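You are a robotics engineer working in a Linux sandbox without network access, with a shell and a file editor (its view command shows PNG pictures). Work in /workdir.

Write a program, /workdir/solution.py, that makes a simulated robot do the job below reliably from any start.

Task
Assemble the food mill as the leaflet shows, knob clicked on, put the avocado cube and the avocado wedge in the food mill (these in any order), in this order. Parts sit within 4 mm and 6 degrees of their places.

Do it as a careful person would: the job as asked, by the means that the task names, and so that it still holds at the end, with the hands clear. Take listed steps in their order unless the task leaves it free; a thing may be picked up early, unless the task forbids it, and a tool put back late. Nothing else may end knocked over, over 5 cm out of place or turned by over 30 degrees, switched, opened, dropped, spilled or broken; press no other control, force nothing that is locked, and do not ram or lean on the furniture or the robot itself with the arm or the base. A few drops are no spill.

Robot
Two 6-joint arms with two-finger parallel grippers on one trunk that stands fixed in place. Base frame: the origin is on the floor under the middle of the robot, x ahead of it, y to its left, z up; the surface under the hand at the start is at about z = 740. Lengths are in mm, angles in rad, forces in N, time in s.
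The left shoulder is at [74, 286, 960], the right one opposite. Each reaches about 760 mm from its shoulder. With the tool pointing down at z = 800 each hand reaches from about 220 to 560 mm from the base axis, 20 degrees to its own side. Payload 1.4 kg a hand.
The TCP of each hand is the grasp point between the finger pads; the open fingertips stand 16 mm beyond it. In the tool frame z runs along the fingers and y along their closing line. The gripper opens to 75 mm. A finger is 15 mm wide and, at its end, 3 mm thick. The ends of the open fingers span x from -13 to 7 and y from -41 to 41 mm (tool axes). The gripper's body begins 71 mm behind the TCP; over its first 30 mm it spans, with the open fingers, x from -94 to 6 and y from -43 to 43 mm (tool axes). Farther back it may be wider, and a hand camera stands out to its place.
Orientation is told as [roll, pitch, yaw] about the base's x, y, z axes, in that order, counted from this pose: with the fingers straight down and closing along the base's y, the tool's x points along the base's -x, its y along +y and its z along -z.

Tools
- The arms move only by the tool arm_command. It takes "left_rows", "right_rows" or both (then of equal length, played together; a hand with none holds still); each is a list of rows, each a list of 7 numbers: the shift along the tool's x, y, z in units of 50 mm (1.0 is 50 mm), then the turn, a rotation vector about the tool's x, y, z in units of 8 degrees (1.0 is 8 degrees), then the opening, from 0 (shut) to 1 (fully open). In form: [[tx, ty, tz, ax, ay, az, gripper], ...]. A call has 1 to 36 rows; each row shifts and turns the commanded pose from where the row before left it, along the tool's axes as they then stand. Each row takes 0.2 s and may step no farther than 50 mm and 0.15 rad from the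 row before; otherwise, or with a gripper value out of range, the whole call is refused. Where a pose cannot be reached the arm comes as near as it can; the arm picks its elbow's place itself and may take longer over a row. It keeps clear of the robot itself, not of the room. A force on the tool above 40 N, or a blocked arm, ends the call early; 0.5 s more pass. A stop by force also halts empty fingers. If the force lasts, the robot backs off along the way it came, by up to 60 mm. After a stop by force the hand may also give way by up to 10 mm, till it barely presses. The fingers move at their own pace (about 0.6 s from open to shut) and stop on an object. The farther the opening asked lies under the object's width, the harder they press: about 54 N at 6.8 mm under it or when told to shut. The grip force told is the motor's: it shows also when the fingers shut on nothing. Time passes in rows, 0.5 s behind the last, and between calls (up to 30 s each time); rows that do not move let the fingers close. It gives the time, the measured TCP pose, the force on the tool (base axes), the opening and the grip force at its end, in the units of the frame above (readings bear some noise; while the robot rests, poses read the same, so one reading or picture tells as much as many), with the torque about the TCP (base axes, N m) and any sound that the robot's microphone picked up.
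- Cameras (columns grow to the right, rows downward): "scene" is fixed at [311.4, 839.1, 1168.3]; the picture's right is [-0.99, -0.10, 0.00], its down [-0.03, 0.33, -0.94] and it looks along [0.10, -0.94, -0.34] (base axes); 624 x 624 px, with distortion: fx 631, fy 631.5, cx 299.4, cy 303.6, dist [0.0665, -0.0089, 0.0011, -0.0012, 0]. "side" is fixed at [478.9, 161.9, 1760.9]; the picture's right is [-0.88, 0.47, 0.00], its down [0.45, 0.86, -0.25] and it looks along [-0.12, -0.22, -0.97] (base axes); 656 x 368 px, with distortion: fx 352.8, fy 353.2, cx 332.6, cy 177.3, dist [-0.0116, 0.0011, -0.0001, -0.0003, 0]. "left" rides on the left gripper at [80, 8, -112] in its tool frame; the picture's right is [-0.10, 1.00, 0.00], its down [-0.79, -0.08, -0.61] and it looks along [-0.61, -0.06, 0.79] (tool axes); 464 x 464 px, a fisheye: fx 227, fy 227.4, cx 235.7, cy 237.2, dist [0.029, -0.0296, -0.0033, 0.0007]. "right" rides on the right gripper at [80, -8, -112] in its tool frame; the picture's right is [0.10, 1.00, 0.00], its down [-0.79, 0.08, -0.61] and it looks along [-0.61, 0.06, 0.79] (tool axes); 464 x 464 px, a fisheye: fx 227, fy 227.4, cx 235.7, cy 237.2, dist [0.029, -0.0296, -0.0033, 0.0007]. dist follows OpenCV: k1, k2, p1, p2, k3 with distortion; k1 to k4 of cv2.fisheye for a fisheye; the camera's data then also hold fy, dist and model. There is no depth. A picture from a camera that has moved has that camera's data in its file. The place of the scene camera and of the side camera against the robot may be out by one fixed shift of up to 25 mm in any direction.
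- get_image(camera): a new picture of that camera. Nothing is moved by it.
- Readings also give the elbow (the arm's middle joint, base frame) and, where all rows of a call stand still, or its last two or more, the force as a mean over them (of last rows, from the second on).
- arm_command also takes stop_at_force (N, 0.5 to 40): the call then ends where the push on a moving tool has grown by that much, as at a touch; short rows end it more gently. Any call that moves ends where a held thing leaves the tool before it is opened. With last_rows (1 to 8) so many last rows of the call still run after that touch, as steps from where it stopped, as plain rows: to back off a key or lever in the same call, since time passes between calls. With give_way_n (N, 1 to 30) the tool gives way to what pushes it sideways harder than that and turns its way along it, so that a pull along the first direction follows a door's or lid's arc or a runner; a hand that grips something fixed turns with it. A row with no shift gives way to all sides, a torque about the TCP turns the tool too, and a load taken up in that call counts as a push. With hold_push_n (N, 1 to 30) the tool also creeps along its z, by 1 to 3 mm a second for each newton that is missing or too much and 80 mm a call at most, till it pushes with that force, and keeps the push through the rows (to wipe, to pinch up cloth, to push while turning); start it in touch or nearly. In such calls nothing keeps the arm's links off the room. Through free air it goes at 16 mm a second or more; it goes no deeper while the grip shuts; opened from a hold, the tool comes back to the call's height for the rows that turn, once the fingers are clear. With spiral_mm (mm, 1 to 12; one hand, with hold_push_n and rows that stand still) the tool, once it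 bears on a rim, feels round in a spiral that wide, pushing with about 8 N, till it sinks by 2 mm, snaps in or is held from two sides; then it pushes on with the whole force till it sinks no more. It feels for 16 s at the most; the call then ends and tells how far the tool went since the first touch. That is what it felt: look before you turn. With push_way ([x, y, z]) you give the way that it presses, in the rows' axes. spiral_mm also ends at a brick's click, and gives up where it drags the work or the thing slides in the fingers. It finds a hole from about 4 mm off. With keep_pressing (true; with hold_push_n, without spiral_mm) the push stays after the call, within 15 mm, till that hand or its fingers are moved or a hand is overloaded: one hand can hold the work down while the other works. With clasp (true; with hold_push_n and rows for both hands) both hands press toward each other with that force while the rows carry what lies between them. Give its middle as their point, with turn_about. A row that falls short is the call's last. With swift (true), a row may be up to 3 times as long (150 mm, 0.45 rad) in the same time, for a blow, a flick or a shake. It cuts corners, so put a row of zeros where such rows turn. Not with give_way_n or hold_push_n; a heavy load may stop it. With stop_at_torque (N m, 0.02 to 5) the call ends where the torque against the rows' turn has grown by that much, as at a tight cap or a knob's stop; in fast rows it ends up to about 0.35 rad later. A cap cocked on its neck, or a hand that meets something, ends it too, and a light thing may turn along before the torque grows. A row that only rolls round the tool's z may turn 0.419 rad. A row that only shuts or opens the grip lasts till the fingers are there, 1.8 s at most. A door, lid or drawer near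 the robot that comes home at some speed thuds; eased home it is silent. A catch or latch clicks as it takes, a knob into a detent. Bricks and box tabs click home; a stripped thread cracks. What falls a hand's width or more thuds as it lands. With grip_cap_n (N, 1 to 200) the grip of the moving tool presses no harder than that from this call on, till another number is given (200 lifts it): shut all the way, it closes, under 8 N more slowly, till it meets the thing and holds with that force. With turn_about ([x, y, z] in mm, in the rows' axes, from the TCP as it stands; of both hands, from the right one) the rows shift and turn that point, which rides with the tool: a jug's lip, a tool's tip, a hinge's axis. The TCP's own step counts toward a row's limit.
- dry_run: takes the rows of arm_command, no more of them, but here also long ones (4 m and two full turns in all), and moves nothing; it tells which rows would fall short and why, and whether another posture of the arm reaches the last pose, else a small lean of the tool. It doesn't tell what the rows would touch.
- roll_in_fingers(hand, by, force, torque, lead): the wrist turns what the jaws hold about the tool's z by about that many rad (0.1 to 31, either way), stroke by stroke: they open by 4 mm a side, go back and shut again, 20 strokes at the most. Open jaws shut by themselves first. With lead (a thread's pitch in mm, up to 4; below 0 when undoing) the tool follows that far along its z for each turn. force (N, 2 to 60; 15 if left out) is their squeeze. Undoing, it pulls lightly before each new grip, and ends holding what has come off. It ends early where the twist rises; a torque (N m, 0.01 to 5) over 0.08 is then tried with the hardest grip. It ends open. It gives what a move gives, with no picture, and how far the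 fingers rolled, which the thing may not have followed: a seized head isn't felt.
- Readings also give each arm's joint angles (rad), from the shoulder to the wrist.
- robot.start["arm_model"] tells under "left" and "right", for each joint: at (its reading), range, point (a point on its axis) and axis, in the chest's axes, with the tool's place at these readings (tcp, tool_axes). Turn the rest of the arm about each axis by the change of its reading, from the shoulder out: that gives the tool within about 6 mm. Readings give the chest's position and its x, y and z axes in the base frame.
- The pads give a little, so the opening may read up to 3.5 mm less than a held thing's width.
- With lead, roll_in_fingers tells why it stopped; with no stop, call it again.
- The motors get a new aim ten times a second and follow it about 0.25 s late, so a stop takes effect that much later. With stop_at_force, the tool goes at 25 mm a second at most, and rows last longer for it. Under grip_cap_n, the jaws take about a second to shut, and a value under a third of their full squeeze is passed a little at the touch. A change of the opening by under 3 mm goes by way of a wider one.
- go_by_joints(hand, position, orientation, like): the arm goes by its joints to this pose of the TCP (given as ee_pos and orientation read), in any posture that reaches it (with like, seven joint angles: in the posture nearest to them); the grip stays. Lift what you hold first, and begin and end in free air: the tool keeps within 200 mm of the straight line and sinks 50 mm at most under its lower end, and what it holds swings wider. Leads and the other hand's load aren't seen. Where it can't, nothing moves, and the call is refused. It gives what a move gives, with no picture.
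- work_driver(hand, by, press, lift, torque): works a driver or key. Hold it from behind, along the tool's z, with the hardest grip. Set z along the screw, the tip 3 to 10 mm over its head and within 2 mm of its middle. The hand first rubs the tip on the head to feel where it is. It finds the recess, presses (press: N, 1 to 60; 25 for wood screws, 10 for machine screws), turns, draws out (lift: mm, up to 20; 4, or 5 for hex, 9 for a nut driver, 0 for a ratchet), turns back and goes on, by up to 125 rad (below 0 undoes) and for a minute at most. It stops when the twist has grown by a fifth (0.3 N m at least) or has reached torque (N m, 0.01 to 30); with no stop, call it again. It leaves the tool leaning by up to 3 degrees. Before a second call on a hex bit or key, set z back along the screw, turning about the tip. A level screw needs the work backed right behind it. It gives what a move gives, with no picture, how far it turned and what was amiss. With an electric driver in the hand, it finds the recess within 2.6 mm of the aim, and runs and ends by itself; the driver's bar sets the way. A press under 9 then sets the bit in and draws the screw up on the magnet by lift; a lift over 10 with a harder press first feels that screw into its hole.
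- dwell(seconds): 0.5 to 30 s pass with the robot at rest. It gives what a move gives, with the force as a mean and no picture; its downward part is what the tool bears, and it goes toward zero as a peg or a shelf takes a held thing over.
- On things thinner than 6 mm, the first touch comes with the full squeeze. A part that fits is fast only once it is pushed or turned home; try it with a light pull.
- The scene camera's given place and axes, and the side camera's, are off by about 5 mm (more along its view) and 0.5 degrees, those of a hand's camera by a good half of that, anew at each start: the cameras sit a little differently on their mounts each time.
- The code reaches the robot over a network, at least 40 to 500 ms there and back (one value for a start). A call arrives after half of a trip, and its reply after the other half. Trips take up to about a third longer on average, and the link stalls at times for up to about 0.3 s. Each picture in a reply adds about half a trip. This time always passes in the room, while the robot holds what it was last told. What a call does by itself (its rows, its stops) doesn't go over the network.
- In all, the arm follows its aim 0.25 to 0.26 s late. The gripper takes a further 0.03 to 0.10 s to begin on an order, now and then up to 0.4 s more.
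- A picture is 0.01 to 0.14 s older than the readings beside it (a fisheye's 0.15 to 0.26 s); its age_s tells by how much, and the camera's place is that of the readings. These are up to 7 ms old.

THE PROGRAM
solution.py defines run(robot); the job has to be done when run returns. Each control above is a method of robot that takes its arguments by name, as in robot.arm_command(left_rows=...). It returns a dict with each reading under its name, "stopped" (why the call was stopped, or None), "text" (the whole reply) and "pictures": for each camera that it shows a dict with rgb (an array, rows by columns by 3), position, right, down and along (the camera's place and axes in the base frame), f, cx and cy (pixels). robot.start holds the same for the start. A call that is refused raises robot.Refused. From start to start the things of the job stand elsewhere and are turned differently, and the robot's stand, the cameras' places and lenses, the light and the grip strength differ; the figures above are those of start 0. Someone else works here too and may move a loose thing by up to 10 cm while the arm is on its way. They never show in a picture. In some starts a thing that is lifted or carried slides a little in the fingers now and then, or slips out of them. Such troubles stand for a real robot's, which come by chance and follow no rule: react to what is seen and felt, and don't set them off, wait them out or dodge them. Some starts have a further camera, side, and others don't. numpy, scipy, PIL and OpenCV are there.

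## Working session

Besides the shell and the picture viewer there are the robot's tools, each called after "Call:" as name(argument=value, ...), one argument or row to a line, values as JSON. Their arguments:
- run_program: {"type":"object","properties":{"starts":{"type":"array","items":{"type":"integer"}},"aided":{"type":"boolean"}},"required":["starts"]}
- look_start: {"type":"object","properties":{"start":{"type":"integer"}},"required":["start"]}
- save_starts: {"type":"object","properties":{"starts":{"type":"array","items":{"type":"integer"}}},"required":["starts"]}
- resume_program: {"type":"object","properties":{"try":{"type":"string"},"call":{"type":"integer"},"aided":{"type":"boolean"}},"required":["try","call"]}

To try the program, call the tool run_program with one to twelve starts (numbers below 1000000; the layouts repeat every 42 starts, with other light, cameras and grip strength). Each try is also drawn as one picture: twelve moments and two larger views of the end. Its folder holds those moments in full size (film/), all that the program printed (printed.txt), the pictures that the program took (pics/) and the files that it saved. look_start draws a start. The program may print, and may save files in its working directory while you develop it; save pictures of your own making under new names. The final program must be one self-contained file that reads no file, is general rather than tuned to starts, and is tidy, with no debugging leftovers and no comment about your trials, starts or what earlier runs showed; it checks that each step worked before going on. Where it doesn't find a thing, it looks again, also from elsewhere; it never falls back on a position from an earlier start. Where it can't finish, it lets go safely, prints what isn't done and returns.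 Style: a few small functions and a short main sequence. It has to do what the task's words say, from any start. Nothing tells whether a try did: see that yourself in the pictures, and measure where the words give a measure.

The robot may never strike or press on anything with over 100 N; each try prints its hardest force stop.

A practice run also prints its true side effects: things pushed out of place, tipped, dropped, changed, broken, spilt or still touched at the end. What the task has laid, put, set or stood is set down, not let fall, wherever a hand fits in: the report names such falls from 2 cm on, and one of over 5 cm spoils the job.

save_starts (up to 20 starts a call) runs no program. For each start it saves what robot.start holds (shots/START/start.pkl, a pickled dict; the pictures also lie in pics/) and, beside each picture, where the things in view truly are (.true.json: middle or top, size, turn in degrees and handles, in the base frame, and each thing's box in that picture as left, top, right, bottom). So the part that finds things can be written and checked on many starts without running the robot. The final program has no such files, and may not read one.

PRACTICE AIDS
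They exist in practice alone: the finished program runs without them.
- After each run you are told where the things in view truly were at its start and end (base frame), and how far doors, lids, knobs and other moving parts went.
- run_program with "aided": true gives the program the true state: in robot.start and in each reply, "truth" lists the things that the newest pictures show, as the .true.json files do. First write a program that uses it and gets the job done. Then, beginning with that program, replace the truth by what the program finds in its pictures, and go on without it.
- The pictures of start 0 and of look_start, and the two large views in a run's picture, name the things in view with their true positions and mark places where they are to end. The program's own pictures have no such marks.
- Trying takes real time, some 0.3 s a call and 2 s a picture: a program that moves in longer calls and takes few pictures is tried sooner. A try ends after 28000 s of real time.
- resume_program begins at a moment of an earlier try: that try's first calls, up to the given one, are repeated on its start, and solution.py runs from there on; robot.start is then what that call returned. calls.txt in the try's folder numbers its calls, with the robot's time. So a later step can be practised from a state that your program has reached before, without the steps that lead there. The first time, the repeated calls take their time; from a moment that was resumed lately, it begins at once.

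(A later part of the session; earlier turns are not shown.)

```bash
cd /workdir && cat src/d_map.py src/e_things.py src/f_search.py src/g_room.py
```

```text
# ---------------------------------------------------------------- self-calibration from matched features

PLAY = np.radians([0.2, 0.15, 0.15, 0.2, 0.3, 0.25])
WORK_AREA = np.array([[150, -620], [760, 520]])


def counter_grid(step, z=TABLE):
    x, y = (np.arange(low, high, step) for low, high in WORK_AREA.T)
    return grid(x, y, [z]).reshape(len(x), len(y), 3)


def add_features(view):
    grey = cv2.cvtColor(view.rgb, cv2.COLOR_RGB2GRAY)
    sift = cv2.SIFT_create(contrastThreshold=0.012, edgeThreshold=8, enable_precise_upscale=True)
    keys, codes = sift.detectAndCompute(grey, cv2.erode(view.clear, np.ones((9, 9))))
    small = [i for i, key in enumerate(keys) if key.size < 9]
    view.spots = view.rays(np.array([keys[i].pt for i in small]).reshape(-1, 2))
    view.codes = np.sqrt(codes[small] / codes[small].sum(1, keepdims=True)) if small else np.zeros((0, 128))


def add_grain(view):
    """The counter's wood grain as seen from straight above, and where a whole patch of it shows."""
    places = counter_grid(1.5)
    pixels = view.project(places)
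    light = np.log(sample(view.rgb.astype(np.float32).sum(2), pixels) + 10)
    steep = norm(places - view.eye, axis=-1) < 1.8 * (view.eye[2] - TABLE)
    wood = (sample(colours(view)[..., WOOD] * view.clear, pixels) > 0.3) & steep
    view.grain = cv2.GaussianBlur(light, (0, 0), 1.2) - cv2.GaussianBlur(light, (0, 0), 4)
    view.grain_clear = ndimage.minimum_filter(wood, 37, mode='constant')
    view.grain_frame = view.frame


def grain_rays(view, cells):
    return unit(apply(inv(view.grain_frame), np.c_[WORK_AREA[0] + 1.5 * cells, np.full(len(cells), TABLE)]))


def match_grain(a, b):
    """Rays of the patches of counter that two views share."""
    found = []
    for row, column in 16 * np.argwhere((a.grain_clear & b.grain_clear)[::16, ::16]):
        if min(row, column, len(a.grain) - row - 1, len(a.grain[0]) - column - 1) < 24:
            continue
        score = cv2.matchTemplate(b.grain[row - 24:row + 25, column - 24:column + 25],
                                  a.grain[row - 14:row + 15, column - 14:column + 15], cv2.TM_CCOEFF_NORMED)
        r, c = np.unravel_index(score.argmax(), score.shape)
        if score[r, c] > 0.65 and 0 < r < 20 and 0 < c < 20:
            slope = np.array([score[r + 1, c] - score[r - 1, c], score[r, c + 1] - score[r, c - 1]]) / 2
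            bend = 2 * score[r, c] - np.array([score[r + 1, c] + score[r - 1, c], score[r, c + 1] + score[r, c - 1]])
            if bend.min() > 0.02:
                found.append([row, column, *(slope / bend + [row + r - 10, column + c - 10])])
    found = np.reshape(found, (-1, 4))
    return grain_rays(a, found[:, :2]), grain_rays(b, found[:, 2:])


def match_features(a, b):
    """Rays of the features that two views share."""
    if min(len(a.codes), len(b.codes)) < 3:
        return np.zeros((0, 3)), np.zeros((0, 3))
    likeness = a.codes @ b.codes.T
    best, rows = likeness.argmax(1), np.arange(len(likeness))
    second, first = np.partition(likeness, -2, axis=1)[:, -2:].T
    good = (likeness.argmax(0)[best] == rows) & (1 - first < 0.56 * (1 - second))
    good &= np.abs(skew(a.frame, a.spots, b.frame, b.spots[best])) < 30
    return a.spots[good], b.spots[best[good]]


def turned(frames, rays):
    return (frames[..., :3, :3] @ rays[..., None])[..., 0]


def skew(frames_a, rays_a, frames_b, rays_b):
    """How far (px) two rays are from meeting."""
    b, base = turned(frames_b, rays_b), frames_b[..., :3, 3] - frames_a[..., :3, 3]
    cross_a, cross_b = np.cross(base, turned(frames_a, rays_a)), np.cross(base, b)
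    return 227 * np.sum(cross_a * b, -1) / np.sqrt(np.sum(cross_a ** 2 + cross_b ** 2, -1) + 1)


def land(frames, rays, z=TABLE):
    """Where rays meet a level plane."""
    eye, way = frames[..., :3, 3], turned(frames, rays)
    return eye + way * (z - eye[..., 2:]) / way[..., 2:]


def apart_on_counter(frames_a, rays_a, frames_b, rays_b):
    gap = (land(frames_a, rays_a) - land(frames_b, rays_b))[..., :2] * [0.7, 0.4]
    return gap.reshape(gap.shape[:-2] + (-1,))


class Atlas:
    """All pictures so far. What they share tells how far each joint is from its reading."""

    def __init__(self):
        self.views, self.ties = [], []

    def extend(self, views):
        """Take in views and correct their poses."""
        first = len(self.views)
        for view in views:
            self.add(view)
        self.adjust([8, 4, 2, 1, 0.7], first)
        self.anchor(first)
        self.adjust([6, 4, 2, 1, 0.7, 0.5, 0.5], first)

    def add(self, view):
        add_features(view)
        gaps = [norm(old.eye - view.eye) for old in self.views]
        unlike = [gap + 200 * norm(old.frame[:3, :3] - view.frame[:3, :3]) for old, gap in zip(self.views, gaps)]
        for i in [i for i in np.argsort(unlike) if gaps[i] > 30][:8]:
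            self.ties.append((i, len(self.views), skew, *match_features(self.views[i], view)))
        self.views.append(view)

    def anchor(self, first):
        """Tie the views from first on to the counter's plane by its grain."""
        for view in self.views[first:]:
            add_grain(view)
        self.ties += [(i, j, apart_on_counter, *match_grain(self.views[i], self.views[j]))
                      for i, j, measure, _, _ in self.ties if j >= first and measure is skew]

    def adjust(self, widths, first):
        """Solve for the joint errors of the views from first on; widths (px) damp false matches."""
        ties = [tie for tie in self.ties if tie[1] >= first and len(tie[3])]
        free, steps = self.views[first:], np.vstack([np.zeros(6), 1e-4 * np.eye(6)])
        for width in widths:
            stiff, pull = self.expectation(free, first == 0)
            frames = {k: self.views[k].camera(self.views[k].error + steps)[:, None] for tie in ties for k in tie[:2]}
            for i, j, measure, rays_i, rays_j in ties:
                a, b = frames[i], frames[j]
                miss = measure(a[0], rays_i, b[0], rays_j)
                slope = 1e4 * (np.vstack([measure(a[1:], rays_i, b[0], rays_j), measure(a[0], rays_i, b[1:], rays_j)]) - miss)
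                slots = (6 * (np.array([[i], [j]]) - first) + np.arange(6)).ravel()
                slope, slots = slope[slots >= 0], slots[slots >= 0]
                trust = 4 / (1 + (miss / width) ** 2) ** 2 / max(1, width ** 2)
                stiff[np.ix_(slots, slots)] += slope * trust @ slope.T
                pull[slots] += slope @ (trust * miss)
            for view, change in zip(free, np.linalg.solve(stiff, pull).reshape(-1, 6)):
                view.correct(view.error - change)

    @staticmethod
    def expectation(views, learn):
        """Joint errors lie near each arm's offsets, or near each other while those are being learnt."""
        same = np.array([[a.arm is b.arm for b in views] for a in views])
        cover = np.kron(np.eye(len(views)), np.diag(PLAY ** 2)) + learn * np.kron(same, np.radians(3) ** 2 * np.eye(6))
        stiff = inv(cover)
        return stiff, stiff @ np.ravel([view.error - (not learn) * view.arm.offset for view in views])


ATLAS = Atlas()
# ---------------------------------------------------------------- the things (origin under the middle, z up)

class Thing(Shape):
    """A shape with a name and a pose. Its first piece is the one that stands out most in pictures.
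    lies are the groups of tilts that it may be found at. rests are the ways to put it down: the tilt at which it is
    let go, the tilt at which it settles, and its roll. twins are the turns that leave it the same.
    misses are the poses from which it could not be picked up."""

    def __init__(self, name, pieces, lines=(), lies=([0],), rests=((0, 0, 0),), twins=np.eye(4)[None]):
        super().__init__(pieces, [(line, ANY_EDGE) for line in lines])
        self.name, self.lies, self.rests, self.twins, self.frame, self.misses = name, lies, rests, twins, None, []
        terms = [(points, colour) for points, colour, _ in pieces if colour is not None]
        terms += [(np.vstack([along(line, 2) for line in lines]), EDGE)] if len(lines) else []
        marks, rng, skin = [], np.random.default_rng(0), cKDTree(self.skin)
        for points, colour in terms:
            halo = points + 8 * unit(points - points.mean(0))
            halo = halo[np.argsort(-skin.query(halo)[0])[:len(halo) // 2]]
            marks += [np.c_[rng.choice(spots, 48), np.full((48, 2), [colour, sign])] for spots, sign in ((points, 1), (halo, -0.7 * (colour != WOOD)))]
        self.marks = np.stack(marks, 1).reshape(-1, 5)

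    def missed_at(self, frame):
        return sum(norm((frame - miss)[:3, 3]) < 25 for miss in self.misses)

    @property
    def centre(self):
        return apply(self.frame, self.middle[None])[0]


def blade(radius, angle):
    return np.stack([radius * np.cos(angle), radius * np.sin(angle), 1 + 17.7 * (angle / np.pi - 0.5)], -1)


def chunk(length, taper):
    """A piece of avocado: widest at the top, and thinner toward its ends."""
    x, y, z = block([-10.75, -length / 2, 0], [10.75, length / 2, 23.3], 4).T
    end, flare = taper * (2 * y / length) ** 2, 0.88 + z / 95
    return np.stack([x * (1 - end) * flare, y * (1 if taper else flare), z + end * (10.5 - 1.3 * z)], -1)


POST_TOP, TUBE_TOP, RIM, SEAT = 106.0, 70.5, 68.0, 4.0
ANY_WAY, END_OR_SIDE = range(5, 125, 5), [(0, 0, 0), *grid([70, 90, 110], [90], [0, 180])]
ROUND = spin('z', np.radians(np.arange(0, 360, 10)))
SPRING_FLIP, KNOB_FLIP = pose(np.outer([20, 18], UP)) @ spin('x', np.pi)
HALF_TURN = np.linspace(0.5, 1.5, 64) * np.pi
CRANK_GRIP = lathe(*[(9.7 - 4.4 * s * s, 83.5 + 13.5 * s) for s in np.linspace(-1, 1, 13)]) + [48.6, 0, 0]

BASIN = Thing('basin', [(lathe((42, 0), (58, 18), (68, 44), (71, 66)), YELLOW, None), (lathe((50, 66), (66, 70)), GREY, None),
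                        (lathe((0, 4), (42, 4), step=3), None, None)],
              [ring(72.5, 72), ring(67, 72)])
HOPPER = Thing('hopper', [(block([87.5, -11, 50.2], [152, 11, 68], 6, 1.5), RED, LESS_RED), (block([74, -8, 57], [88, 8, 64]), None, None),
                          (lathe((40, SEAT), (45.6, SEAT), (46, 18), (71.6, RIM), (76, RIM), (60, 40)), None, None),
                          (lathe((60, 40), (76, 36.5), (64, 36), (64, 27), (53, 27), (48, 18), (48, 0)), None, None)],
               [ring(76, RIM), ring(71.6, RIM), ring(40, SEAT), ring(76, 36.5), ring(48, 0)], [[0], range(5, 35, 5)])
DISC = Thing('disc', [(lathe((0, 2), (44.5, 2)), GREY, None), (lathe((3.5, 8), (3.5, POST_TOP), (0, POST_TOP)), None, ANY_EDGE),
                      (lathe((7, 0), (7, 5)), None, None)], [ring(44.5, 2)], [[0], ANY_WAY], twins=ROUND)
PADDLE = Thing('paddle', [(CRANK_GRIP, RED, LESS_RED), (lathe((8.8, 0), (8.8, TUBE_TOP), (4.4, TUBE_TOP)), GREY, ANY_EDGE),
                          (blade(*grid(np.arange(9, 42.5, 1.5), HALF_TURN).T), GREY, None),
                          (block([9, -6, 66], [54, 6, 70]), GREY, None)],
               [np.vstack([blade(12, HALF_TURN[:1]), blade(42, HALF_TURN), blade(12, HALF_TURN[-1:])]), ring(4.4, TUBE_TOP)],
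               [[0, 3], ANY_WAY], [(55, 55, 28)])
SPRING = Thing('spring', [(lathe((7.2, 0), (7.2, 20)), GREY, ANY_EDGE), (lathe((6, 0), (6, 20)), EDGE, None)],
               [], [[0], [90]], END_OR_SIDE, np.vstack([ROUND, ROUND @ SPRING_FLIP]))
KNOB = Thing('knob', [(lathe((5, 0), (9.5, 0), (11.4, 1.9), (11.4, 16.1), (9.5, 18), (0, 18)), BLACK, LIGHTER)],
             [], [[0], [90], [30, 45, 60]], END_OR_SIDE, ROUND)
CUBE = Thing('avocado cube', [(chunk(28, 0), GREEN, LESS_GREEN)])
WEDGE = Thing('avocado wedge', [(chunk(47, 0.4), GREEN, LESS_GREEN)])
DISH = Thing('dish', [(along(rounded(116, 60, 14, 5), 2), BLUE, None), (along(rounded(122, 66, 17, 9), 2), None, None),
                      (block([-55, -27, 3], [55, 27, 4]), None, None)], [rounded(126, 70, 19, 9)])
BOARD = Thing('board', [(along(rounded(150, 100, 10, 12), 2), EDGE, None), (block([-74, -49, 11], [74, 49, 12]), WOOD, None),
                        (lathe((3.5, 12), (3.5, 34)) - [28, 0, 0], EDGE, None), (lathe((3.5, 12), (3.5, 22)) + [52, -28, 0], EDGE, None)],
              [rounded(150, 100, 10, 10)])
BIG_PARTS = [BASIN, HOPPER, DISC, PADDLE]
THINGS = BIG_PARTS + [DISH, BOARD, WEDGE, CUBE, KNOB, SPRING]
# ---------------------------------------------------------------- finding the things

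def blend(views, pictures, places):
    """Mean of what the views show at these places; a picture's last channel is its weight."""
    total = np.float32(0)
    for view, picture in zip(views, pictures):
        nearness = np.minimum(1, (250 / norm(places - view.eye, axis=-1, keepdims=True)) ** 3).astype(np.float32)
        total = total + nearness * sample(picture, view.project(places))
    return total[..., :-1] / (total[..., -1:] + 10)


def weighted(picture, weight):
    return (255 * np.dstack([picture, np.ones(weight.shape)]) * weight[..., None]).astype(np.uint8)


class Volume:
    """For each small cell of the space over the counter, the mean colours that the views show in its direction."""
    CELL = np.array([3.0, 3.0, 4.0])

    def __init__(self, views, without=()):
        self.low, self.views = np.r_[WORK_AREA[0], TABLE - 4], views
        pictures = [weighted(colours(view), view.clear * (depth_picture(view, skins(without)) == 1e4)) for view in views]
        self.cells = np.stack([blend(views, pictures, counter_grid(3, z)).astype(np.float16) for z in TABLE + np.arange(-4, 156, 4)], 2)
        self.find_counter()

    def bare(self):
        """The same without the big parts, next to which another thing hardly stands out."""
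        return Volume(self.views, BIG_PARTS)

    def find_counter(self):
        """The cells over the counter, and how far each lies behind the foot of the leaflets that lean at its back."""
        wood = ndimage.binary_opening(self.cells[:, :, 1, WOOD] > 0.6, np.ones((3, 3)))
        labels = ndimage.label(wood)[0]
        wood, rows = wood & (np.bincount(labels.ravel())[labels] > 1000), np.arange(len(wood))[:, None]
        hull = cv2.convexHull(np.argwhere(wood)[:, ::-1].astype(np.int32))
        self.counter = cv2.fillConvexPoly(np.zeros(wood.shape, np.uint8), hull, 1) > 0
        foot = ndimage.median_filter(np.where(self.counter.any(0), (wood * rows).max(0), len(rows)), 41)
        filled = ndimage.grey_closing(foot, 75)  # a deep, narrow notch is a thing's shadow
        self.behind = 3 * np.maximum(rows - np.where(filled - foot > 20, filled, foot), 0)
        self.counter = ndimage.binary_erosion(self.counter & (self.behind == 0))

    def match(self, thing, places, count=None):
        """How well the colours at these places of a thing's marks agree with it."""
        colour, sign = thing.marks[:count, 3].astype(int), thing.marks[:count, 4]
        i, j, k = (np.clip((places[..., n] - self.low[n]) / self.CELL[n] + 0.5, 0, self.cells.shape[n] - 1).astype(np.int32)
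                   for n in range(3))
        return (self.cells[i, j, k, colour] * (self.counter[i, j] | (sign < 0) | (thing is HOPPER))).astype(np.float32) @ sign / (sign > 0).sum()

    def draw_cells(self, thing, heights, rng):
        """Random places at these heights where a patch of the thing's main colour stands out."""
        layers = self.cells[..., int(thing.marks[0, 3])].astype(np.float32).transpose(2, 0, 1)
        weight = np.maximum(layers - ndimage.uniform_filter(layers, (1, 13, 13)), 0) ** 3 * (self.counter | (thing is HOPPER)) + 1e-9
        sums = np.cumsum(weight, dtype=float)
        ends = np.r_[0, sums.reshape(len(layers), -1)[:, -1]]
        k = np.clip(np.round((heights - self.low[2]) / self.CELL[2]).astype(int), 0, len(layers) - 1)
        _, i, j = np.unravel_index(np.searchsorted(sums, rng.uniform(ends[k], ends[k + 1])), layers.shape)
        return np.c_[np.c_[i, j] * self.CELL[:2] + self.low[:2], heights]


def guesses(thing, volume, floors, tilts, rng, count=100000):
    """Poses at which a thing, resting at one of these heights, agrees with the colours: best first."""
    yaw, roll = rng.uniform(-np.pi, np.pi, (2, 3000))
    turns = (spin('z', yaw) @ spin('y', np.radians(rng.choice(tilts, 3000))) @ spin('z', roll)).astype(np.float32)
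    marks, lowest = apply(turns, thing.marks[:, :3]), (turns[:, 2, :3] @ thing.skin[::len(thing.skin) // 400 + 1].T).min(1)
    which = rng.integers(3000, size=count)
    keys = marks[:, ::len(thing.marks) // 48]
    key = keys.mean(1)[which] if keys[0].std(0).max() < 20 else keys[which, rng.integers(48, size=count)]
    z = rng.choice(floors, count) - lowest[which]
    at = volume.draw_cells(thing, z + key[:, 2], rng) - key
    for number, keep in ((16, 12000), (64, 2000), (None, 2000)):
        best = np.argsort(-volume.match(thing, at[:, None] + marks[which, :number], number))[:keep]
        at, which = at[best], which[best]
    frames = distinct(thing, pose(at) @ turns[which], 30)
    freedom = np.array([1, 1, 0.3, 0, 0, 50 / thing.size]) + (len(tilts) > 1) * np.array([0, 0, 0.5, 1, 1, 0])
    for step in (4, 3, 3, 2, 2, 1.5, 1):
        moves = rng.normal(0, step, (len(frames), 20, 6)) * freedom * (np.arange(20) > 0)[:, None]
        tries = about(apply(frames, thing.middle[None]), nudge(moves)) @ frames[:, None]
        scores = volume.match(thing, apply(tries, thing.marks[:, :3]))
        frames = tries[np.arange(len(frames)), scores.argmax(1)]
    return frames[np.argsort(-scores.max(1))]


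def distinct(thing, frames, count):
    """The first poses that differ from those before them in place or turn."""
    axis = frames[:, :3, 1 if thing in (CUBE, WEDGE) else 2]
    keys = np.hstack([apply(frames, thing.middle[None])[:, 0] / 14, 2 * (axis[:, None] * axis[..., None]).reshape(-1, 9)])
    kept, left = [], np.arange(len(frames))
    while len(left) and len(kept) < count:
        kept.append(left[0])
        left = left[norm(keys[left] - keys[left[0]], axis=1) > 1]
    return frames[kept]


def best_views(views, thing, frame, count):
    points = apply(frame, thing.skin[::len(thing.skin) // 50])
    worth = [np.mean(sample(view.clear, view.project(points))) ** 2 / norm(points.mean(0) - view.eye) for view in views]
    return [views[i] for i in np.argsort(worth)[::-1][:count] if worth[i] > 0]


def level(frame):
    """Whether a thing stands straight on an end or lies flat on its side."""
    return abs(frame[2, 2]) * norm(frame[2, :2]) < 0.017


def refine(thing, frame, views, others):
    """A thing's pose from its edges, starting at frame, and the share of its outline that lies on edges."""
    centre, tilt = apply(frame, thing.middle[None])[0], 0.1 if level(frame) else 10

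    def place(x, i, j):
        return pose(x[..., 6 + 3 * j:9 + 3 * j]) @ about(centre, nudge(x[..., :6])) @ frame

    spread = np.r_[6, 6, 3, tilt, tilt, 15, np.repeat([view.play for view in views], 3)]
    x, hits, counts = fit([thing], views, place, spread, others=[others] * len(views))
    return about(centre, nudge(x[:6])) @ frame, hits.sum() / (counts.sum() + 10)


def best_lie(thing, frame, views, others):
    """A small round thing's pose, tried anew by its edges alone for each way in which it may lie."""
    tilt, yaw = np.radians([(0, 0), *grid([45], range(0, 360, 90)), *grid([90], range(0, 180, 30))]).T
    frames = pose(apply(frame, thing.middle[None])) @ spin('z', yaw) @ spin('y', tilt) @ pose(-thing.middle)
    return max((refine(thing, frame, views, others) for frame in frames), key=lambda fitted: fitted[1] + 0.04 * level(fitted[0]))[0]


def find(thing, volume, floors, hints):
    """The pose at which a thing shows best, or None; hints are poses that are tried besides the guesses."""
    others, best, rng = cKDTree(np.vstack([obstacles(thing, CLUTTER), UP])), (0, 0, None), np.random.default_rng(0)

    def setting(frame):
        return best_views(volume.views, thing, frame, 7 if thing.size < 35 else 5), others.data[others.query_ball_point(frame[:3, 3], 180)]

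    def possible(frames):
        middles = apply(frames, thing.middle[None])[..., 0, :]
        floating = thing.size < 35 and (middles[..., 2] > TABLE + 38) & (others.query(middles)[0] > 25)
        return (others.query(middles)[0] > 6 * (thing is not BOARD)) > floating

    for turn in range(4):
        space = volume.bare if turn % 2 and thing not in BIG_PARTS else volume
        for tilts in thing.lies:
            frames = guesses(thing, space, TABLE + np.array(floors), tilts, rng)
            for guess in [*hints, *distinct(thing, frames[possible(frames)], 5 if thing.size < 35 else 3)]:
                frame, share = refine(thing, guess, *setting(guess))
                score = share ** 2 * space.match(thing, apply(frame, thing.marks[:, :3])) * (1 + 0.2 * level(frame))
                score *= (possible(frame) >= possible(guess)) * 0.6 ** thing.missed_at(frame)
                best, hints = max(best, (score, share, frame), key=lambda entry: entry[0]), []
        if best[1] > 0.55:
            break
    _, share, frame = best
    find.share = share  # dev
    if share < (0.42 if thing in (CUBE, WEDGE) else 0.32):
        return None
    return best_lie(thing, frame, *setting(frame)) if thing in (KNOB, SPRING) else frame


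def hole_contrast(frame, views):
    """How clearly the views show a dark spot in the lower face of a knob at this pose; below 0 if they show none."""
    total, spots = 0, frame @ pose(grid(*[np.arange(-4, 5)] * 2, [0]))
    for view in views:
        middle, around = (np.log(sample(view.rgb, view.project(apply(spots, ring(r, 0, 16)))).mean(-1) + 6) for r in (1.5, 6))
        contrast, way = np.max(np.percentile(around, 15, 1) - middle.mean(1)), view.eye - frame[:3, 3]
        seen = sample(view.clear, view.project(apply(frame, ring(10, 0, 12)))).all()
        total += seen * max(-unit(way) @ frame[:3, 2] - 0.3, 0) * (contrast - 0.15) / (way @ way)
    return total


def orient_knob(views):
    """The knob's outline is alike from both ends: its hole tells which one is the lower."""
    KNOB.frame = max(KNOB.frame, KNOB.frame @ KNOB_FLIP, key=lambda frame: hole_contrast(frame, views))
# ---------------------------------------------------------------- what stands in the way

def clutter(volume, known):
    """Points on top of whatever else hides the counter, on the leaflets, and over the neighbours' low things."""
    places, pictures = counter_grid(3), []
    for view in volume.views:
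        colour, free = colours(view), depth_picture(view, places[volume.counter]) < 1e4
        free &= cv2.erode(depth_picture(view, known), np.ones((11, 11))) == 1e4
        pictures.append(weighted(1 - colour[..., WOOD] * (1 - colour[..., YELLOW]), view.clear * free))
    solid = np.mean([blend(volume.views, pictures, counter_grid(3, z))[..., 0] for z in TABLE + np.arange(0, 80, 10)], 0) > 0.45
    apart = cKDTree(known[:, :2]).query(places[..., :2], distance_upper_bound=15)[0]
    solid = ndimage.binary_opening(solid & volume.counter & (apart > 14), np.ones((5, 5)))  # next to a thing, it is shadow
    places[ndimage.binary_dilation(solid, iterations=2), 2] = TABLE + 86
    places[volume.behind > 0, 2] = TABLE + 1.4 * volume.behind[volume.behind > 0]
    places[:, ~ndimage.binary_dilation(volume.counter.any(0), iterations=12), 2] = TABLE + 25
    return places[(places[..., 2] > TABLE) & (apart > 5)]


class Relief:
    """The height of a cloud of points seen from above, widened by each of some margins."""
    CELL = 1.5

    def __init__(self, points, margins=(2, 4.5, 7.5, 12)):
        self.low = points[:, :2].min(0) - 30
        cells = ((points[:, :2] - self.low) / self.CELL).astype(int)
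        top = np.full(cells.max(0) + 20, TABLE, np.float32)
        np.maximum.at(top, tuple(cells.T), points[:, 2].astype(np.float32))
        discs = [cv2.getStructuringElement(cv2.MORPH_ELLIPSE, (2 * round(margin / self.CELL) + 1,) * 2) for margin in margins]
        self.layers = np.dstack([cv2.dilate(top, disc) for disc in discs])

    def headroom(self, frames, body):
        """How far a body stays above the relief at each of these poses, for each margin."""
        flat, out = frames.reshape(-1, 4, 4).astype(np.float32), [np.zeros((0, self.layers.shape[2]))]
        for first in range(0, len(flat), 200):
            points = apply(flat[first:first + 200], body.astype(np.float32))
            i, j = (np.clip((points[..., n] - self.low[n]) / self.CELL, 0, self.layers.shape[n] - 1).astype(np.int32) for n in (0, 1))
            out.append((points[..., 2:] - self.layers[i, j]).min(1))
        return np.vstack(out).reshape(frames.shape[:-2] + self.layers.shape[2:])

    def crowding(self, frames, body):
        """A cost that grows as the body comes near the relief; inf where it touches."""
        room = self.headroom(frames, body)
        return np.where(room[..., 0] > 0.8, rising(room, 2.5, 0) @ [3, 3, 1, 0.4][:room.shape[-1]], np.inf)


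def skins(things):
    return np.vstack([np.zeros((0, 3))] + [apply(thing.frame, thing.skin) for thing in things if thing.frame is not None])


def obstacles(*but):
    return skins(thing for thing in THINGS + [CLUTTER] if thing not in but)


CLUTTER = Shape([(np.zeros((1, 3)), None, None)])
CLUTTER.frame = np.eye(4)
```

```bash
cd /workdir && cat src/h_arm.py src/i_plan.py
```

```text
# ---------------------------------------------------------------- the arms

EASY = np.array([[-1.2, -0.9, 1.1, -0.9, 1.1, -0.9], [1.8, 1.4, 2.5, 1.1, 2.04, 0.9]])
HARD = np.array([[-2.0, -1.4, 0.5, -1.4, 0.3, -1.95], [2.6, 1.9, 2.9, 1.38, 2.84, 1.95]])
LIMITS = np.array([[-2.55, -1.51, 0.06, -1.51, 0.06, -2.04], [3.0, 2.04, 3.03, 1.51, 3.08, 2.04]])
STIFFNESS = np.array([80e3, 80e3, 80e3, 10e3, 10e3, 10e3])  # N mm / rad
CAMERA = np.array([80.0, 0.0, -112.0])
HAND_BALLS = np.array([[x, side * y, z, radius] for side in (1, -1) for x, y, z, radius in [  # as the robot guards itself
    (-2, 32, 3, 12), (-3, 51, -57, 12), (-20, 29, -45, 33), (-77, 44, -65, 18), (85, 8, -119, 11), (-60, 0, -162, 18)]])
ARM_RADII = np.r_[[45] * 6, 65, 65, HAND_BALLS[:, 3] + 12]


def slide(start, end, shares):
    """Poses on the straight way between two poses."""
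    return start @ nudge(np.outer(shares, six(inv(start) @ end)))


def gap(a, b):
    """How far two poses are apart: mm and degrees."""
    way = six(inv(a) @ b)
    return norm(way[..., :3], axis=-1), norm(way[..., 3:], axis=-1)


def trunk_gap(tools):
    """How far a hand stays from the trunk's platform and from the shoulders that stand on it."""
    x, y, z = np.moveaxis(apply(tools, HAND_BALLS[:, :3]), -1, 0)
    platform = np.hypot(np.maximum(x - PLATFORM_EDGE[0], 0), np.maximum(z - PLATFORM_EDGE[2], 0))
    return np.min(np.minimum(platform, np.hypot(x - 27, np.abs(y) - 300) - 96) - HAND_BALLS[:, 3], -1)


def arm_balls(side, tools):
    """The middles of the balls that fill the forearm, the wrist and the hand."""
    elbow, end = (frame[:, :3, 3] for frame in links(side, inverse(side, tools))[1:3])
    return np.hstack([np.linspace(elbow, end, 6, axis=1), apply(tools, np.vstack([-HAND, 66 * UP - HAND, HAND_BALLS[:, :3]]))])


def arm_gap(side, tools, others):
    """How far an arm at each of its poses stays from the other arm at any of that one's."""
    apart = norm(arm_balls(side, tools)[:, :, None, None] - arm_balls(-side, others), axis=-1)
    return (apart - ARM_RADII[:, None, None] - ARM_RADII).min((1, 2, 3))


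class Arm:
    """Its true joint angles are the readings q plus offset; aim is the pose that it was last told.
    load is the thing in its fingers, and hold that thing's pose in the tool's frame;
    refused are the poses that the robot would not take it to."""

    def __init__(self, robot, name):
        self.robot, self.name, self.side = robot, name, 1 if name == 'right' else -1
        self.offset = self.usual_offset = np.zeros(6)
        self.opening, self.load, self.hold, self.other, self.heard, self.refused = 75.0, None, None, None, '', []
        self.read(robot.start)
        self.aim = forward(self.side, self.q)
        self.mount = self.stated = inv(self.aim) @ picture_frame(robot.start['pictures'][name])

    def read(self, reply):
        turn = Rotation.from_euler('xyz', reply[self.name + '_orientation']).as_matrix()
        self.q = inverse(self.side, pose(reply[self.name + '_ee_pos'], turn) @ spin('y', np.pi))
        self.width, self.reply = reply[self.name + '_width'], reply
        self.heard += str(reply.get('heard', ''))
        self.correct(self.offset)

    def correct(self, offset):
        self.offset, self.tool = offset, forward(self.side, self.q + offset)
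        if self.load:
            self.load.frame = self.tool @ self.hold

    def strain(self, tools):
        """A cost that grows toward the joints' limits and the robot's own body; inf beyond them."""
        q = inverse(self.side, tools)
        near = (20 - trunk_gap(forward(self.side, q - self.offset))[..., None]) / 18
        over = np.concatenate([((q[..., None, :] - EASY) / (HARD - EASY)).max(-2), near], -1)
        for refused in self.refused:
            over[norm((tools - refused) * [100, 100, 100, 1], axis=(-2, -1)) < 35] = 1
        return np.where((over < 1).all(-1), 2 * np.sum(np.maximum(over, 0) ** 2, -1) + 0.4 * (q[..., 1] - 0.4) ** 2, np.inf)

    def rows(self, aims):
        steps = six(inv(np.array([self.aim, *aims[:-1]])) @ aims) / [50, 50, 50, 8, 8, 8]
        return {self.name + '_rows': [[*step, self.opening / 75] for step in steps.tolist()]}

    def can_follow(self, aims):
        return 'short' not in self.robot.dry_run(**self.rows(aims[::-(len(aims) // 36 + 1)][::-1]))['text']

    def send(self, aims, **how):
        for first in range(0, len(aims), 36):
            self.read(self.robot.arm_command(**self.rows(aims[first:first + 36]), **how))
            self.aim = aims[first:first + 36][-1]
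            if self.reply['stopped'] or 'out of reach' in self.reply['text']:
                self.aim = forward(self.side, self.q)
                raise Trouble(f"the {self.name} arm stopped: {self.reply['stopped'] or 'out of reach'}")

    def shift(self, target):
        """Straight to a pose, allowing for the sag that the arm has now; gives how far above it the hand stays."""
        end = forward(self.side, np.clip(self.joints(target @ inv(self.tool) @ self.aim), *LIMITS))
        count = int(max(np.divide(gap(self.aim, end), [8, 4]))) + 1
        self.send(slide(self.aim, end, np.minimum(np.arange(1, count + 3) / count, 1)))
        return self.tool[2, 3] - target[2, 3]

    def push(self, forces):
        """Bear harder on what the hand touches, by each of these forces in turn."""
        tips = forward(self.side, self.q + np.vstack([np.zeros(6), 1e-4 * np.eye(6)]))[:, :3, 3]
        torques = np.asarray(forces) @ (1e4 * (tips[1:] - tips[0])).T
        self.send(forward(self.side, inverse(self.side, self.aim) + torques / STIFFNESS))

    def set_fingers(self, opening, force=200):
        self.opening = opening
        self.send(np.array([self.aim] * 6), grip_cap_n=force)

    def joints(self, tools):
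        path = inverse(self.side, tools)
        if np.isnan(path).any():
            raise Trouble(f'the {self.name} arm does not reach that far')
        return path

    def swing(self, path, step):
        """The aims along a path of true joint angles."""
        path = np.vstack([np.linspace(a, b, 8, endpoint=False) for a, b in zip(path, path[1:])] + [path[-1]])
        tools = forward(self.side, path)
        run = np.r_[0, np.cumsum(np.max(np.divide(gap(tools[:-1], tools[1:]), [[step], [6.5]]), 0))]
        marks = np.linspace(0, run[-1], int(run[-1]) + 2)
        path = np.stack([np.interp(marks, run, column) for column in path.T], -1)
        return forward(self.side, np.clip(path - self.offset, *LIMITS))

    def route(self, target):
        """The aims that lead straight up, over everything in an arch, and straight down to a pose."""
        self.correct(self.usual_offset)
        body, ceiling = hand_skin(max(self.width, self.opening))[::2], Relief(obstacles(self.load), [26])
        body = np.vstack([body, apply(self.hold, self.load.skin[::len(self.load.skin) // 300 + 1])]) if self.load else body
        room = 22 + (self.load.size / 4 if self.load else 0)  # a load sags

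        def free(tools):
            lowest = (tools[..., 2, :3] @ body.T).min(-1) + tools[..., 2, 3]
            return (ceiling.headroom(tools, body)[..., 0] > room) & (lowest > TABLE + (45 if self.load else 120)) & (trunk_gap(tools) > 15)

        ends = []
        for end in (self.tool, target):
            column = lifted(end, np.arange(0, 200, 5.0))
            last = (free(column[:-1]) | np.isnan(inverse(self.side, column[1:])).any(1) | (np.arange(39) == 38)
                    | (np.isinf(self.strain(column[1:])) & np.isfinite(self.strain(column[:-1])))).argmax()
            ends.append(self.joints(column[np.r_[0, :last + 1]]))
        line, raises = np.linspace(ends[0][-1], ends[1][-1], 30), np.outer(np.arange(0, 0.7, 0.025), [0, -1, 0, 0, 0, 0])
        need = free(forward(self.side, line[:, None] + raises)).argmax(1)
        need = np.minimum(np.maximum.accumulate(need), np.maximum.accumulate(need[::-1])[::-1])
        arch = line + raises[1] * ndimage.uniform_filter1d(ndimage.maximum_filter1d(need, 5).astype(float), 5)[:, None]
        legs = [(np.vstack([ends[0], arch[:1]]), 15), (arch, 25 if self.load else 35), (np.vstack([arch[-1:], ends[1][::-1]]), 15)]
        aims = np.vstack([self.swing(*leg)[1:] for leg in legs])
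        return np.vstack([slide(self.aim, aims[0], [0.33, 0.67]), aims, aims[[-1, -1]]])

    def travel(self, target):
        self.send(self.route(target))

    def approach(self, target, height):
        """Travel to a height over a pose, unless the robot would not go all the way down to it."""
        aims = self.route(lifted(target, height))
        if self.can_follow(np.vstack([aims, self.swing(self.joints(lifted(target, [height, height / 2, 0])), 15)])):
            self.send(aims)
            return True
        self.refused.append(target)
        return False

    def park(self):
        self.travel(pointing([290, -400 * self.side, 1000], -0.3 * self.side, 0.25))
        if not self.load:
            self.set_fingers(75)

    def restart(self):
        """Park after anything may have happened, and tell the arm its pose anew."""
        self.read(self.robot.dwell(seconds=1))
        self.load = self.load if self.width > 3 else None
        self.park()
        turn = Rotation.from_matrix((self.aim @ spin('y', np.pi))[:3, :3]).as_euler('xyz')
        self.read(self.robot.go_by_joints(hand=self.name, position=self.aim[:3, 3].tolist(), orientation=turn.tolist(),
                                          like=self.reply[self.name + '_joint angles']))

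    def look(self, play=0.0):
        view = View(self.robot.get_image(camera=self.name)['pictures'][self.name], self, play)
        mask_hands(view, (view.tool, self.width))
        self.q = view.q
        self.correct(self.offset)
        return view
# ---------------------------------------------------------------- choosing grips and poses

def grips(spots, pads, headings=(0,), pitches=np.r_[-40:70:5, 70:150:10]):
    """Tool poses in a thing's frame that bring one of the pads (tool frame) to one of its spots."""
    heading, pitch, i, j = grid(headings, pitches, range(len(spots)), range(len(pads))).T
    return pointing(np.array(spots)[i], np.radians(heading), np.radians(pitch)) @ pose(-np.array(pads)[j])


def end_grips(thing, pads):
    """Tool poses that take a round thing by its two ends."""
    return pose(thing.middle) @ spin('x', np.pi / 2) @ grips([(0, 0, 0)], pads, [0], [50, 70, 90, 110, 130])


def chunk_grips(spots, headings, cost):
    """Groups of grips on a piece of avocado; they cost more the farther they are turned from these headings."""
    return [(cost + skew ** 2 / 300, grips(spots, [PAD], np.unique(np.add.outer(headings, [-skew, skew])), range(-40, 65, 10)))
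            for skew in (0, 15, 30)]


class Step:
    """A thing's groups of grips, each with a cost; the opening before, and the widths and force of, a good grip; how far the
    fingers must rise to clear it; what it sits on in the mill and how high; and from what height over its seat on it must be
    within a tolerance of its way in. doubt is the cost of each grip for each arm; it grows as grips are tried."""

    def __init__(self, thing, groups, opening, widths, force, clear, base=None, seat=0, entry=RIM, tolerance=3):
        self.thing, self.opening, self.widths, self.force, self.clear = thing, opening, widths, force, clear
        self.base, self.seat, self.entry, self.tolerance, self.goal, self.done = base, seat, entry, tolerance, None, False
        self.poses = np.vstack([poses for _, poses in groups])
        self.doubt = np.tile(np.concatenate([np.full(len(poses), cost, float) for cost, poses in groups]), (2, 1))


CORNER, TIP, PAD, DEEP = (2, 0, 14), (0, 0, 12), (-1, 0, 9), (-4, 0, 4)
SPARE = 12  # by so much the fingers open to let go
AROUND = range(0, 360, 10)
STEPS = [
    Step(HOPPER, [(0, grips([(102, 0, 60)], [DEEP], [0, 180]))], 37, (17, 26), 200, 22, BASIN, 37.5, 12, 3),
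    Step(DISC, [(0, grips([(0, 0, 96)], [DEEP])), (0, grips([(0, 0, 72)], [PAD], pitches=range(50, 150, 10)))],
         21, (4, 10), 200, 25, HOPPER, SEAT + 1, 15, 2),
    Step(PADDLE, [(0, grips([(0, 0, 44), (0, 0, 54)], [DEEP], AROUND)), (4, grips([(48.6, 0, 84)], [TIP], AROUND))],
         32, (14, 22), 200, 55, DISC, 5, POST_TOP - 5, 1.2),
    Step(SPRING, [(0, grips([(0, 0, 16.5)], [TIP])), (1, grips([(0, 0, 15)], [CORNER])), (2, end_grips(SPRING, [TIP, CORNER]))],
         30, (12.4, 22), 20, 18, DISC, 5 + TUBE_TOP, POST_TOP - 5 - TUBE_TOP, 1.5),
    Step(KNOB, [(0, grips([(0, 0, 12)], [PAD, TIP])), (1, grips([(0, 0, 7)], [PAD, TIP], pitches=range(100, 270, 5))),
                (1, end_grips(KNOB, [PAD, TIP, CORNER]))], 37, (15, 26), 200, 18, DISC, 94, POST_TOP - 94, 1.4),
    Step(WEDGE, chunk_grips([(0, 0, 13)], [0, 180], 0)[:2] + chunk_grips([(0, -6, 16), (0, 6, 16)], [90, 270], 7), 60, (12, 50), 12, 22),
    Step(CUBE, chunk_grips([(0, 0, 16)], [0, 90, 180, 270], 0), 46, (12, 38), 12, 22)]


def hold_costs(arms, step, poses, frames, rise, more=np.zeros((0, 3))):
    """For each pose of a thing, each arm and each grip: how awkward it is to hold it there and to go straight up by rise.
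    more are points that will be in the way besides what is there now."""
    tools, hand = frames[:, None] @ poses, hand_skin(step.opening)
    _, firsts, tilts = np.unique(np.round(frames[:, 2, :3], 3) + 0, axis=0, return_index=True, return_inverse=True)
    own = np.array([Relief(apply(frames[i], step.thing.skin), (2, 4.5)).crowding(tools[i], hand) for i in firsts])
    own = np.minimum(own, 15) if any(arm.load for arm in arms) and len(poses) <= len(step.thing.twins) else own
    blind = ~past_trunk(apply(tools, CAMERA[None])[..., 0, :], tools[..., :3, 3] - 20 * UP)
    own = own[tilts.ravel()] + 4 * tools[..., 2, 1] ** 2 + 0.5 * tools[..., 2, 2] + 0.5 + 3 * blind
    cost, alive = np.full(own.shape + (len(arms),), np.inf), np.isfinite(own)
    cost[alive] = np.stack([np.maximum(arm.strain(tools[alive]), arm.strain(lifted(tools[alive], rise))) for arm in arms], -1)
    alive = np.isfinite(cost).any(-1)
    cost[alive] += (own[alive] + Relief(np.vstack([obstacles(step.thing), more])).crowding(tools[alive], hand))[:, None]
    return cost.swapaxes(1, 2)


def next_step():
    return next(step for step in STEPS if not step.done)


def shut_in(arms, step):
    """Whether the finished mill will be in the way of the good grips on a thing."""
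    frames, mill = step.thing.frame @ step.thing.twins, apply(BASIN.frame, lathe((76, 106), (58, 106), (58, 145), (0, 155)))
    if norm(step.thing.centre - BASIN.centre) > 220:
        return False
    now, later = (hold_costs(arms, step, step.poses, frames, 60, more).min() for more in (mill[:0], mill))
    return later > max(now + 3, 9)


def seat(step, yaw):
    """A part's pose in the mill: upright, under its way in."""
    return pose(apply(step.base.frame, (step.seat + step.entry) * UP[None])[0] - step.entry * UP) @ spin('z', yaw)


def hooked(goal, tilt=15, back=6):
    """The hopper's pose with its handle raised by tilt, so that only its far side dips into the basin, and drawn back."""
    return goal @ about([-72, 0, 36], nudge([back, 0, 0, 0, -tilt, 0]))


def seat_goals(arms, step, poses):
    """A part's poses in the mill, and the cost of holding it there for each pose, arm and grip."""
    goals = seat(step, np.radians(np.arange(0, 360, 10)))
    costs = hold_costs(arms, step, poses, goals, step.entry + 40)
    if step.thing is HOPPER:  # its handle must not overhang what is still to be fetched
        waiting = cKDTree(skins(later.thing for later in STEPS[1:])[:, :2])
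        costs += hold_costs(arms, step, poses, hooked(goals), 25) / 2 + 5 * rising(waiting.query(apply(goals, np.array([[135, 0, 0]]))[:, :, :2])[0], 130, 20)[..., None]
    return goals, costs


def avocado_goals(arms, step, poses):
    """The same for a piece of avocado that is as low in the hopper as it and the hand can go. One grip stands for all."""
    world, grip, rng = Relief(obstacles(step.thing), [1.5, 4.5, 7.5]), poses[len(poses) // 100], np.random.default_rng(0)
    low, high = np.array([[-np.pi, 20, -np.pi, -0.5, -0.4], [np.pi, 42, np.pi, 1.0, 0.4]])
    goals, costs = np.tile(np.eye(4), (2, 1, 1)), np.full((2, 2, len(poses)), np.inf)
    for side, arm in enumerate(arms):
        hand, draws = hand_skin(SPARE + (arm.width if arm.load else 24)), rng.uniform(low, high, (6000, 5))
        for spread in (0.06, 0.04, 0.02, 0.01, 0):
            around, out, heading, pitch, lean = draws.T
            spots = DISC.frame[:3, 3] + out[:, None] * spin('z', around)[:, :3, 0]
            tools = pointing(spots, heading, pitch) @ spin('x', lean) @ pose(-np.array(PAD))
            cost = np.maximum(arm.strain(lifted(tools, 30)), arm.strain(lifted(tools, 140)))
            draws, tools, cost = (each[np.argsort(cost)[:max(np.sum(cost < 4), 1)]] for each in (draws, tools, cost))
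            needs = [1, -6, -15] - np.minimum(world.headroom(tools @ inv(grip), step.thing.skin[::3]), world.headroom(tools, hand) - 2)
            height = needs[:, :2].max(1)
            cost += (height - 30) / 5 + 1.5 * (needs[:, 2] > height)
            draws = (draws[np.argsort(cost)[:20], None] + rng.normal(0, spread * (high - low), (20, 30, 5))).reshape(-1, 5)
        best = cost.argmin()
        goals[side], costs[side, side] = lifted(tools[best], height[best]) @ inv(grip), cost[best] if height[best] < 62 else np.inf
    return goals, costs


def resting_poses(thing):
    """Poses in which a thing can be let go on the way, at the roomiest spot of each stretch of the counter, and how it settles."""
    spots = grid(np.arange(270, 530, 15), np.arange(-260, 260, 13), [TABLE]).reshape(-1, 5, 8, 3).swapaxes(0, 1).reshape(5, -1, 3)
    room = np.minimum(cKDTree(obstacles(thing)[::3, :2]).query(spots[..., :2])[0], cKDTree(CLUTTER.brink).query(spots)[0] - 30)
    spots = spots[range(5), room.argmax(1)][room.max(1) > min(thing.size + 8, room.max() - 1)]
    *tilts, roll = np.radians(thing.rests).T
    turns = (ROUND[::2, None, None] @ spin('y', np.transpose(tilts)) @ spin('z', roll)[:, None]).reshape(-1, 2, 4, 4)
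    points = apply(turns, thing.skin[::3])
    under = np.concatenate([points.mean(-2)[..., :2], points[..., 2:].min(-2)], -1)
    return (pose(spots[:, None, None] - under) @ turns).reshape(-1, 2, 4, 4)


def detour(arms, step, poses, start, goal_costs):
    """Cost, arm, grip and resting poses of the best move after which a thing can be gripped anew."""
    firsts, seconds = np.argsort(start.min(0))[:120], np.isfinite(goal_costs).any((0, 1))
    rests = resting_poses(step.thing)
    costs = start[:, firsts] + hold_costs(arms, step, poses[firsts], rests[:, 0], 60) + gap(rests[:, 0], rests[:, 1])[1][:, None, None] / 10
    best = np.argsort(costs.min((1, 2)))[:300]
    rests, costs = rests[best], costs[best]
    twins = rests[:, 1, None] @ step.thing.twins[::18 if step.thing.rests is END_OR_SIDE else 2]
    onward = hold_costs(arms, step, step.poses[seconds], twins.reshape(-1, 4, 4), 60) + (goal_costs.min(0) + step.doubt)[:, seconds]
    costs += onward.reshape(len(rests), 1, -1).min(-1, keepdims=True, initial=30) + (5 if step.base else 12)
    rest, side, grip = np.unravel_index(costs.argmin(), costs.shape)
    return costs.min(), side, firsts[grip], rests[rest]


def plan(arms, step, poses, start):
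    """For these grips and their cost at the start: the best arm and grip, and the thing's pose in the mill or its resting poses."""
    find_goals = seat_goals if step.base else avocado_goals
    if step is next_step():
        goals, costs = find_goals(arms, step, poses)
        goal, side, grip = np.unravel_index((start + costs).argmin(), costs.shape)
        options = [((start + costs).min(), side, grip, goals[[goal]])]
        if options[0][0] > 7:
            options.append(detour(arms, step, poses, start, costs if poses is step.poses else find_goals(arms, step, step.poses)[1]))
    else:
        options = [detour(arms, step, poses, start, 0 * step.doubt[None])]
    cost, *choice = min(options, key=lambda option: option[0])
    if np.isinf(cost):
        raise Trouble(f'no grip brings the {step.thing.name} to its place')
    plan.cost = cost  # dev
    return choice


def choose_grip(arms, step):
    frames = step.thing.frame @ step.thing.twins
    start = hold_costs(arms, step, step.poses, frames, 60) + step.doubt
    side, grip, _ = plan(arms, step, step.poses, start.min(0))
    step.thing.frame = frames[start[:, side, grip].argmin()]
    return arms[side], step.poses[grip]


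def choose_goal(arms, arm, step):
    holds = arm.hold @ step.thing.twins
    start = np.array([[0 if each is arm else np.inf] * len(holds) for each in arms])
    _, twin, goals = plan(arms, step, inv(holds), start)
    arm.hold = holds[twin]
    return goals


def viewpoints(arm, spot, tools):
    """Poses from which an arm sees a spot over the mill from the side, while the other hand is at these poses:
    the best, and then ones that leave more and more room between the arms."""
    draws = np.random.default_rng(0).uniform([-np.pi, 0.3, 180, -1.7, -0.05, -0.7], [np.pi, 0.9, 320, 1.7, 0.5, 0.7], (30000, 6))
    bearing, slope, distance, roll, up, across = draws.T
    views = (pointing(spot, bearing, np.pi / 2 - slope) @ pose(-np.outer(distance, UP)) @ spin('z', roll)
             @ spin('x', across) @ spin('y', -up) @ pose(-CAMERA))
    crosswise = np.abs(np.sin(bearing - azimuth(spot - apply(tools[0], CAMERA[None])[0])))
    sights = np.vstack([apply(BASIN.frame, ring(78, 95, 12)), spot + ring(15, 0, 6), spot + ring(15, 25, 6)])
    hidden = 1 - sample(arm.sight.clear, arm.sight.project(apply(arm.sight.tool @ inv(views), sights))).mean(1)
    cost = arm.strain(views) + distance / 50 + 6 * (1 - crosswise) + 4 * np.abs(slope - 0.5) + 20 * hidden
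    order = np.argsort(cost)[:min(2500, np.isfinite(cost).sum())]
    views, cost, hand = views[order], cost[order], hand_skin(arm.opening)[::5]
    way = forward(arm.side, np.linspace(inverse(arm.side, views), arm.q + arm.offset, 14)[:9])
    room = np.min([arm_gap(arm.side, poses, tools[::3]) for poses in way], 0)
    cost += 20 * rising(room, 35, -5) + 30 * rising(Relief(obstacles(), [20]).headroom(views, hand)[:, 0], 40, 10)
    needed = 0
    for i in np.argsort(cost)[:np.sum(cost < 22)]:
        if room[i] > needed:
            needed = room[i] + 3
            yield views[i]


def overhead(arm, spot):
    """The easiest pose from which an arm looks down on a spot."""
    heading, pitch, back, height = grid(np.radians(np.arange(0, 360, 15)), np.arange(-0.3, 0.7, 0.1), range(0, 210, 20), range(1000, 1120, 20)).T
    eyes = np.outer(height, UP) + spot * [1, 1, 0] - back[:, None] * spin('z', heading)[:, :3, 0]
    tools = pointing(eyes, heading, pitch) @ pose(-CAMERA)
    slant = np.arctan2(back, height - spot[2])
    cost = arm.strain(tools) + 8 * slant + 20 * rising(pitch - slant, 0, 0.4) + 20 * rising(tools[:, 2, 3], 960, 920)
    return tools[cost.argmin()]
```

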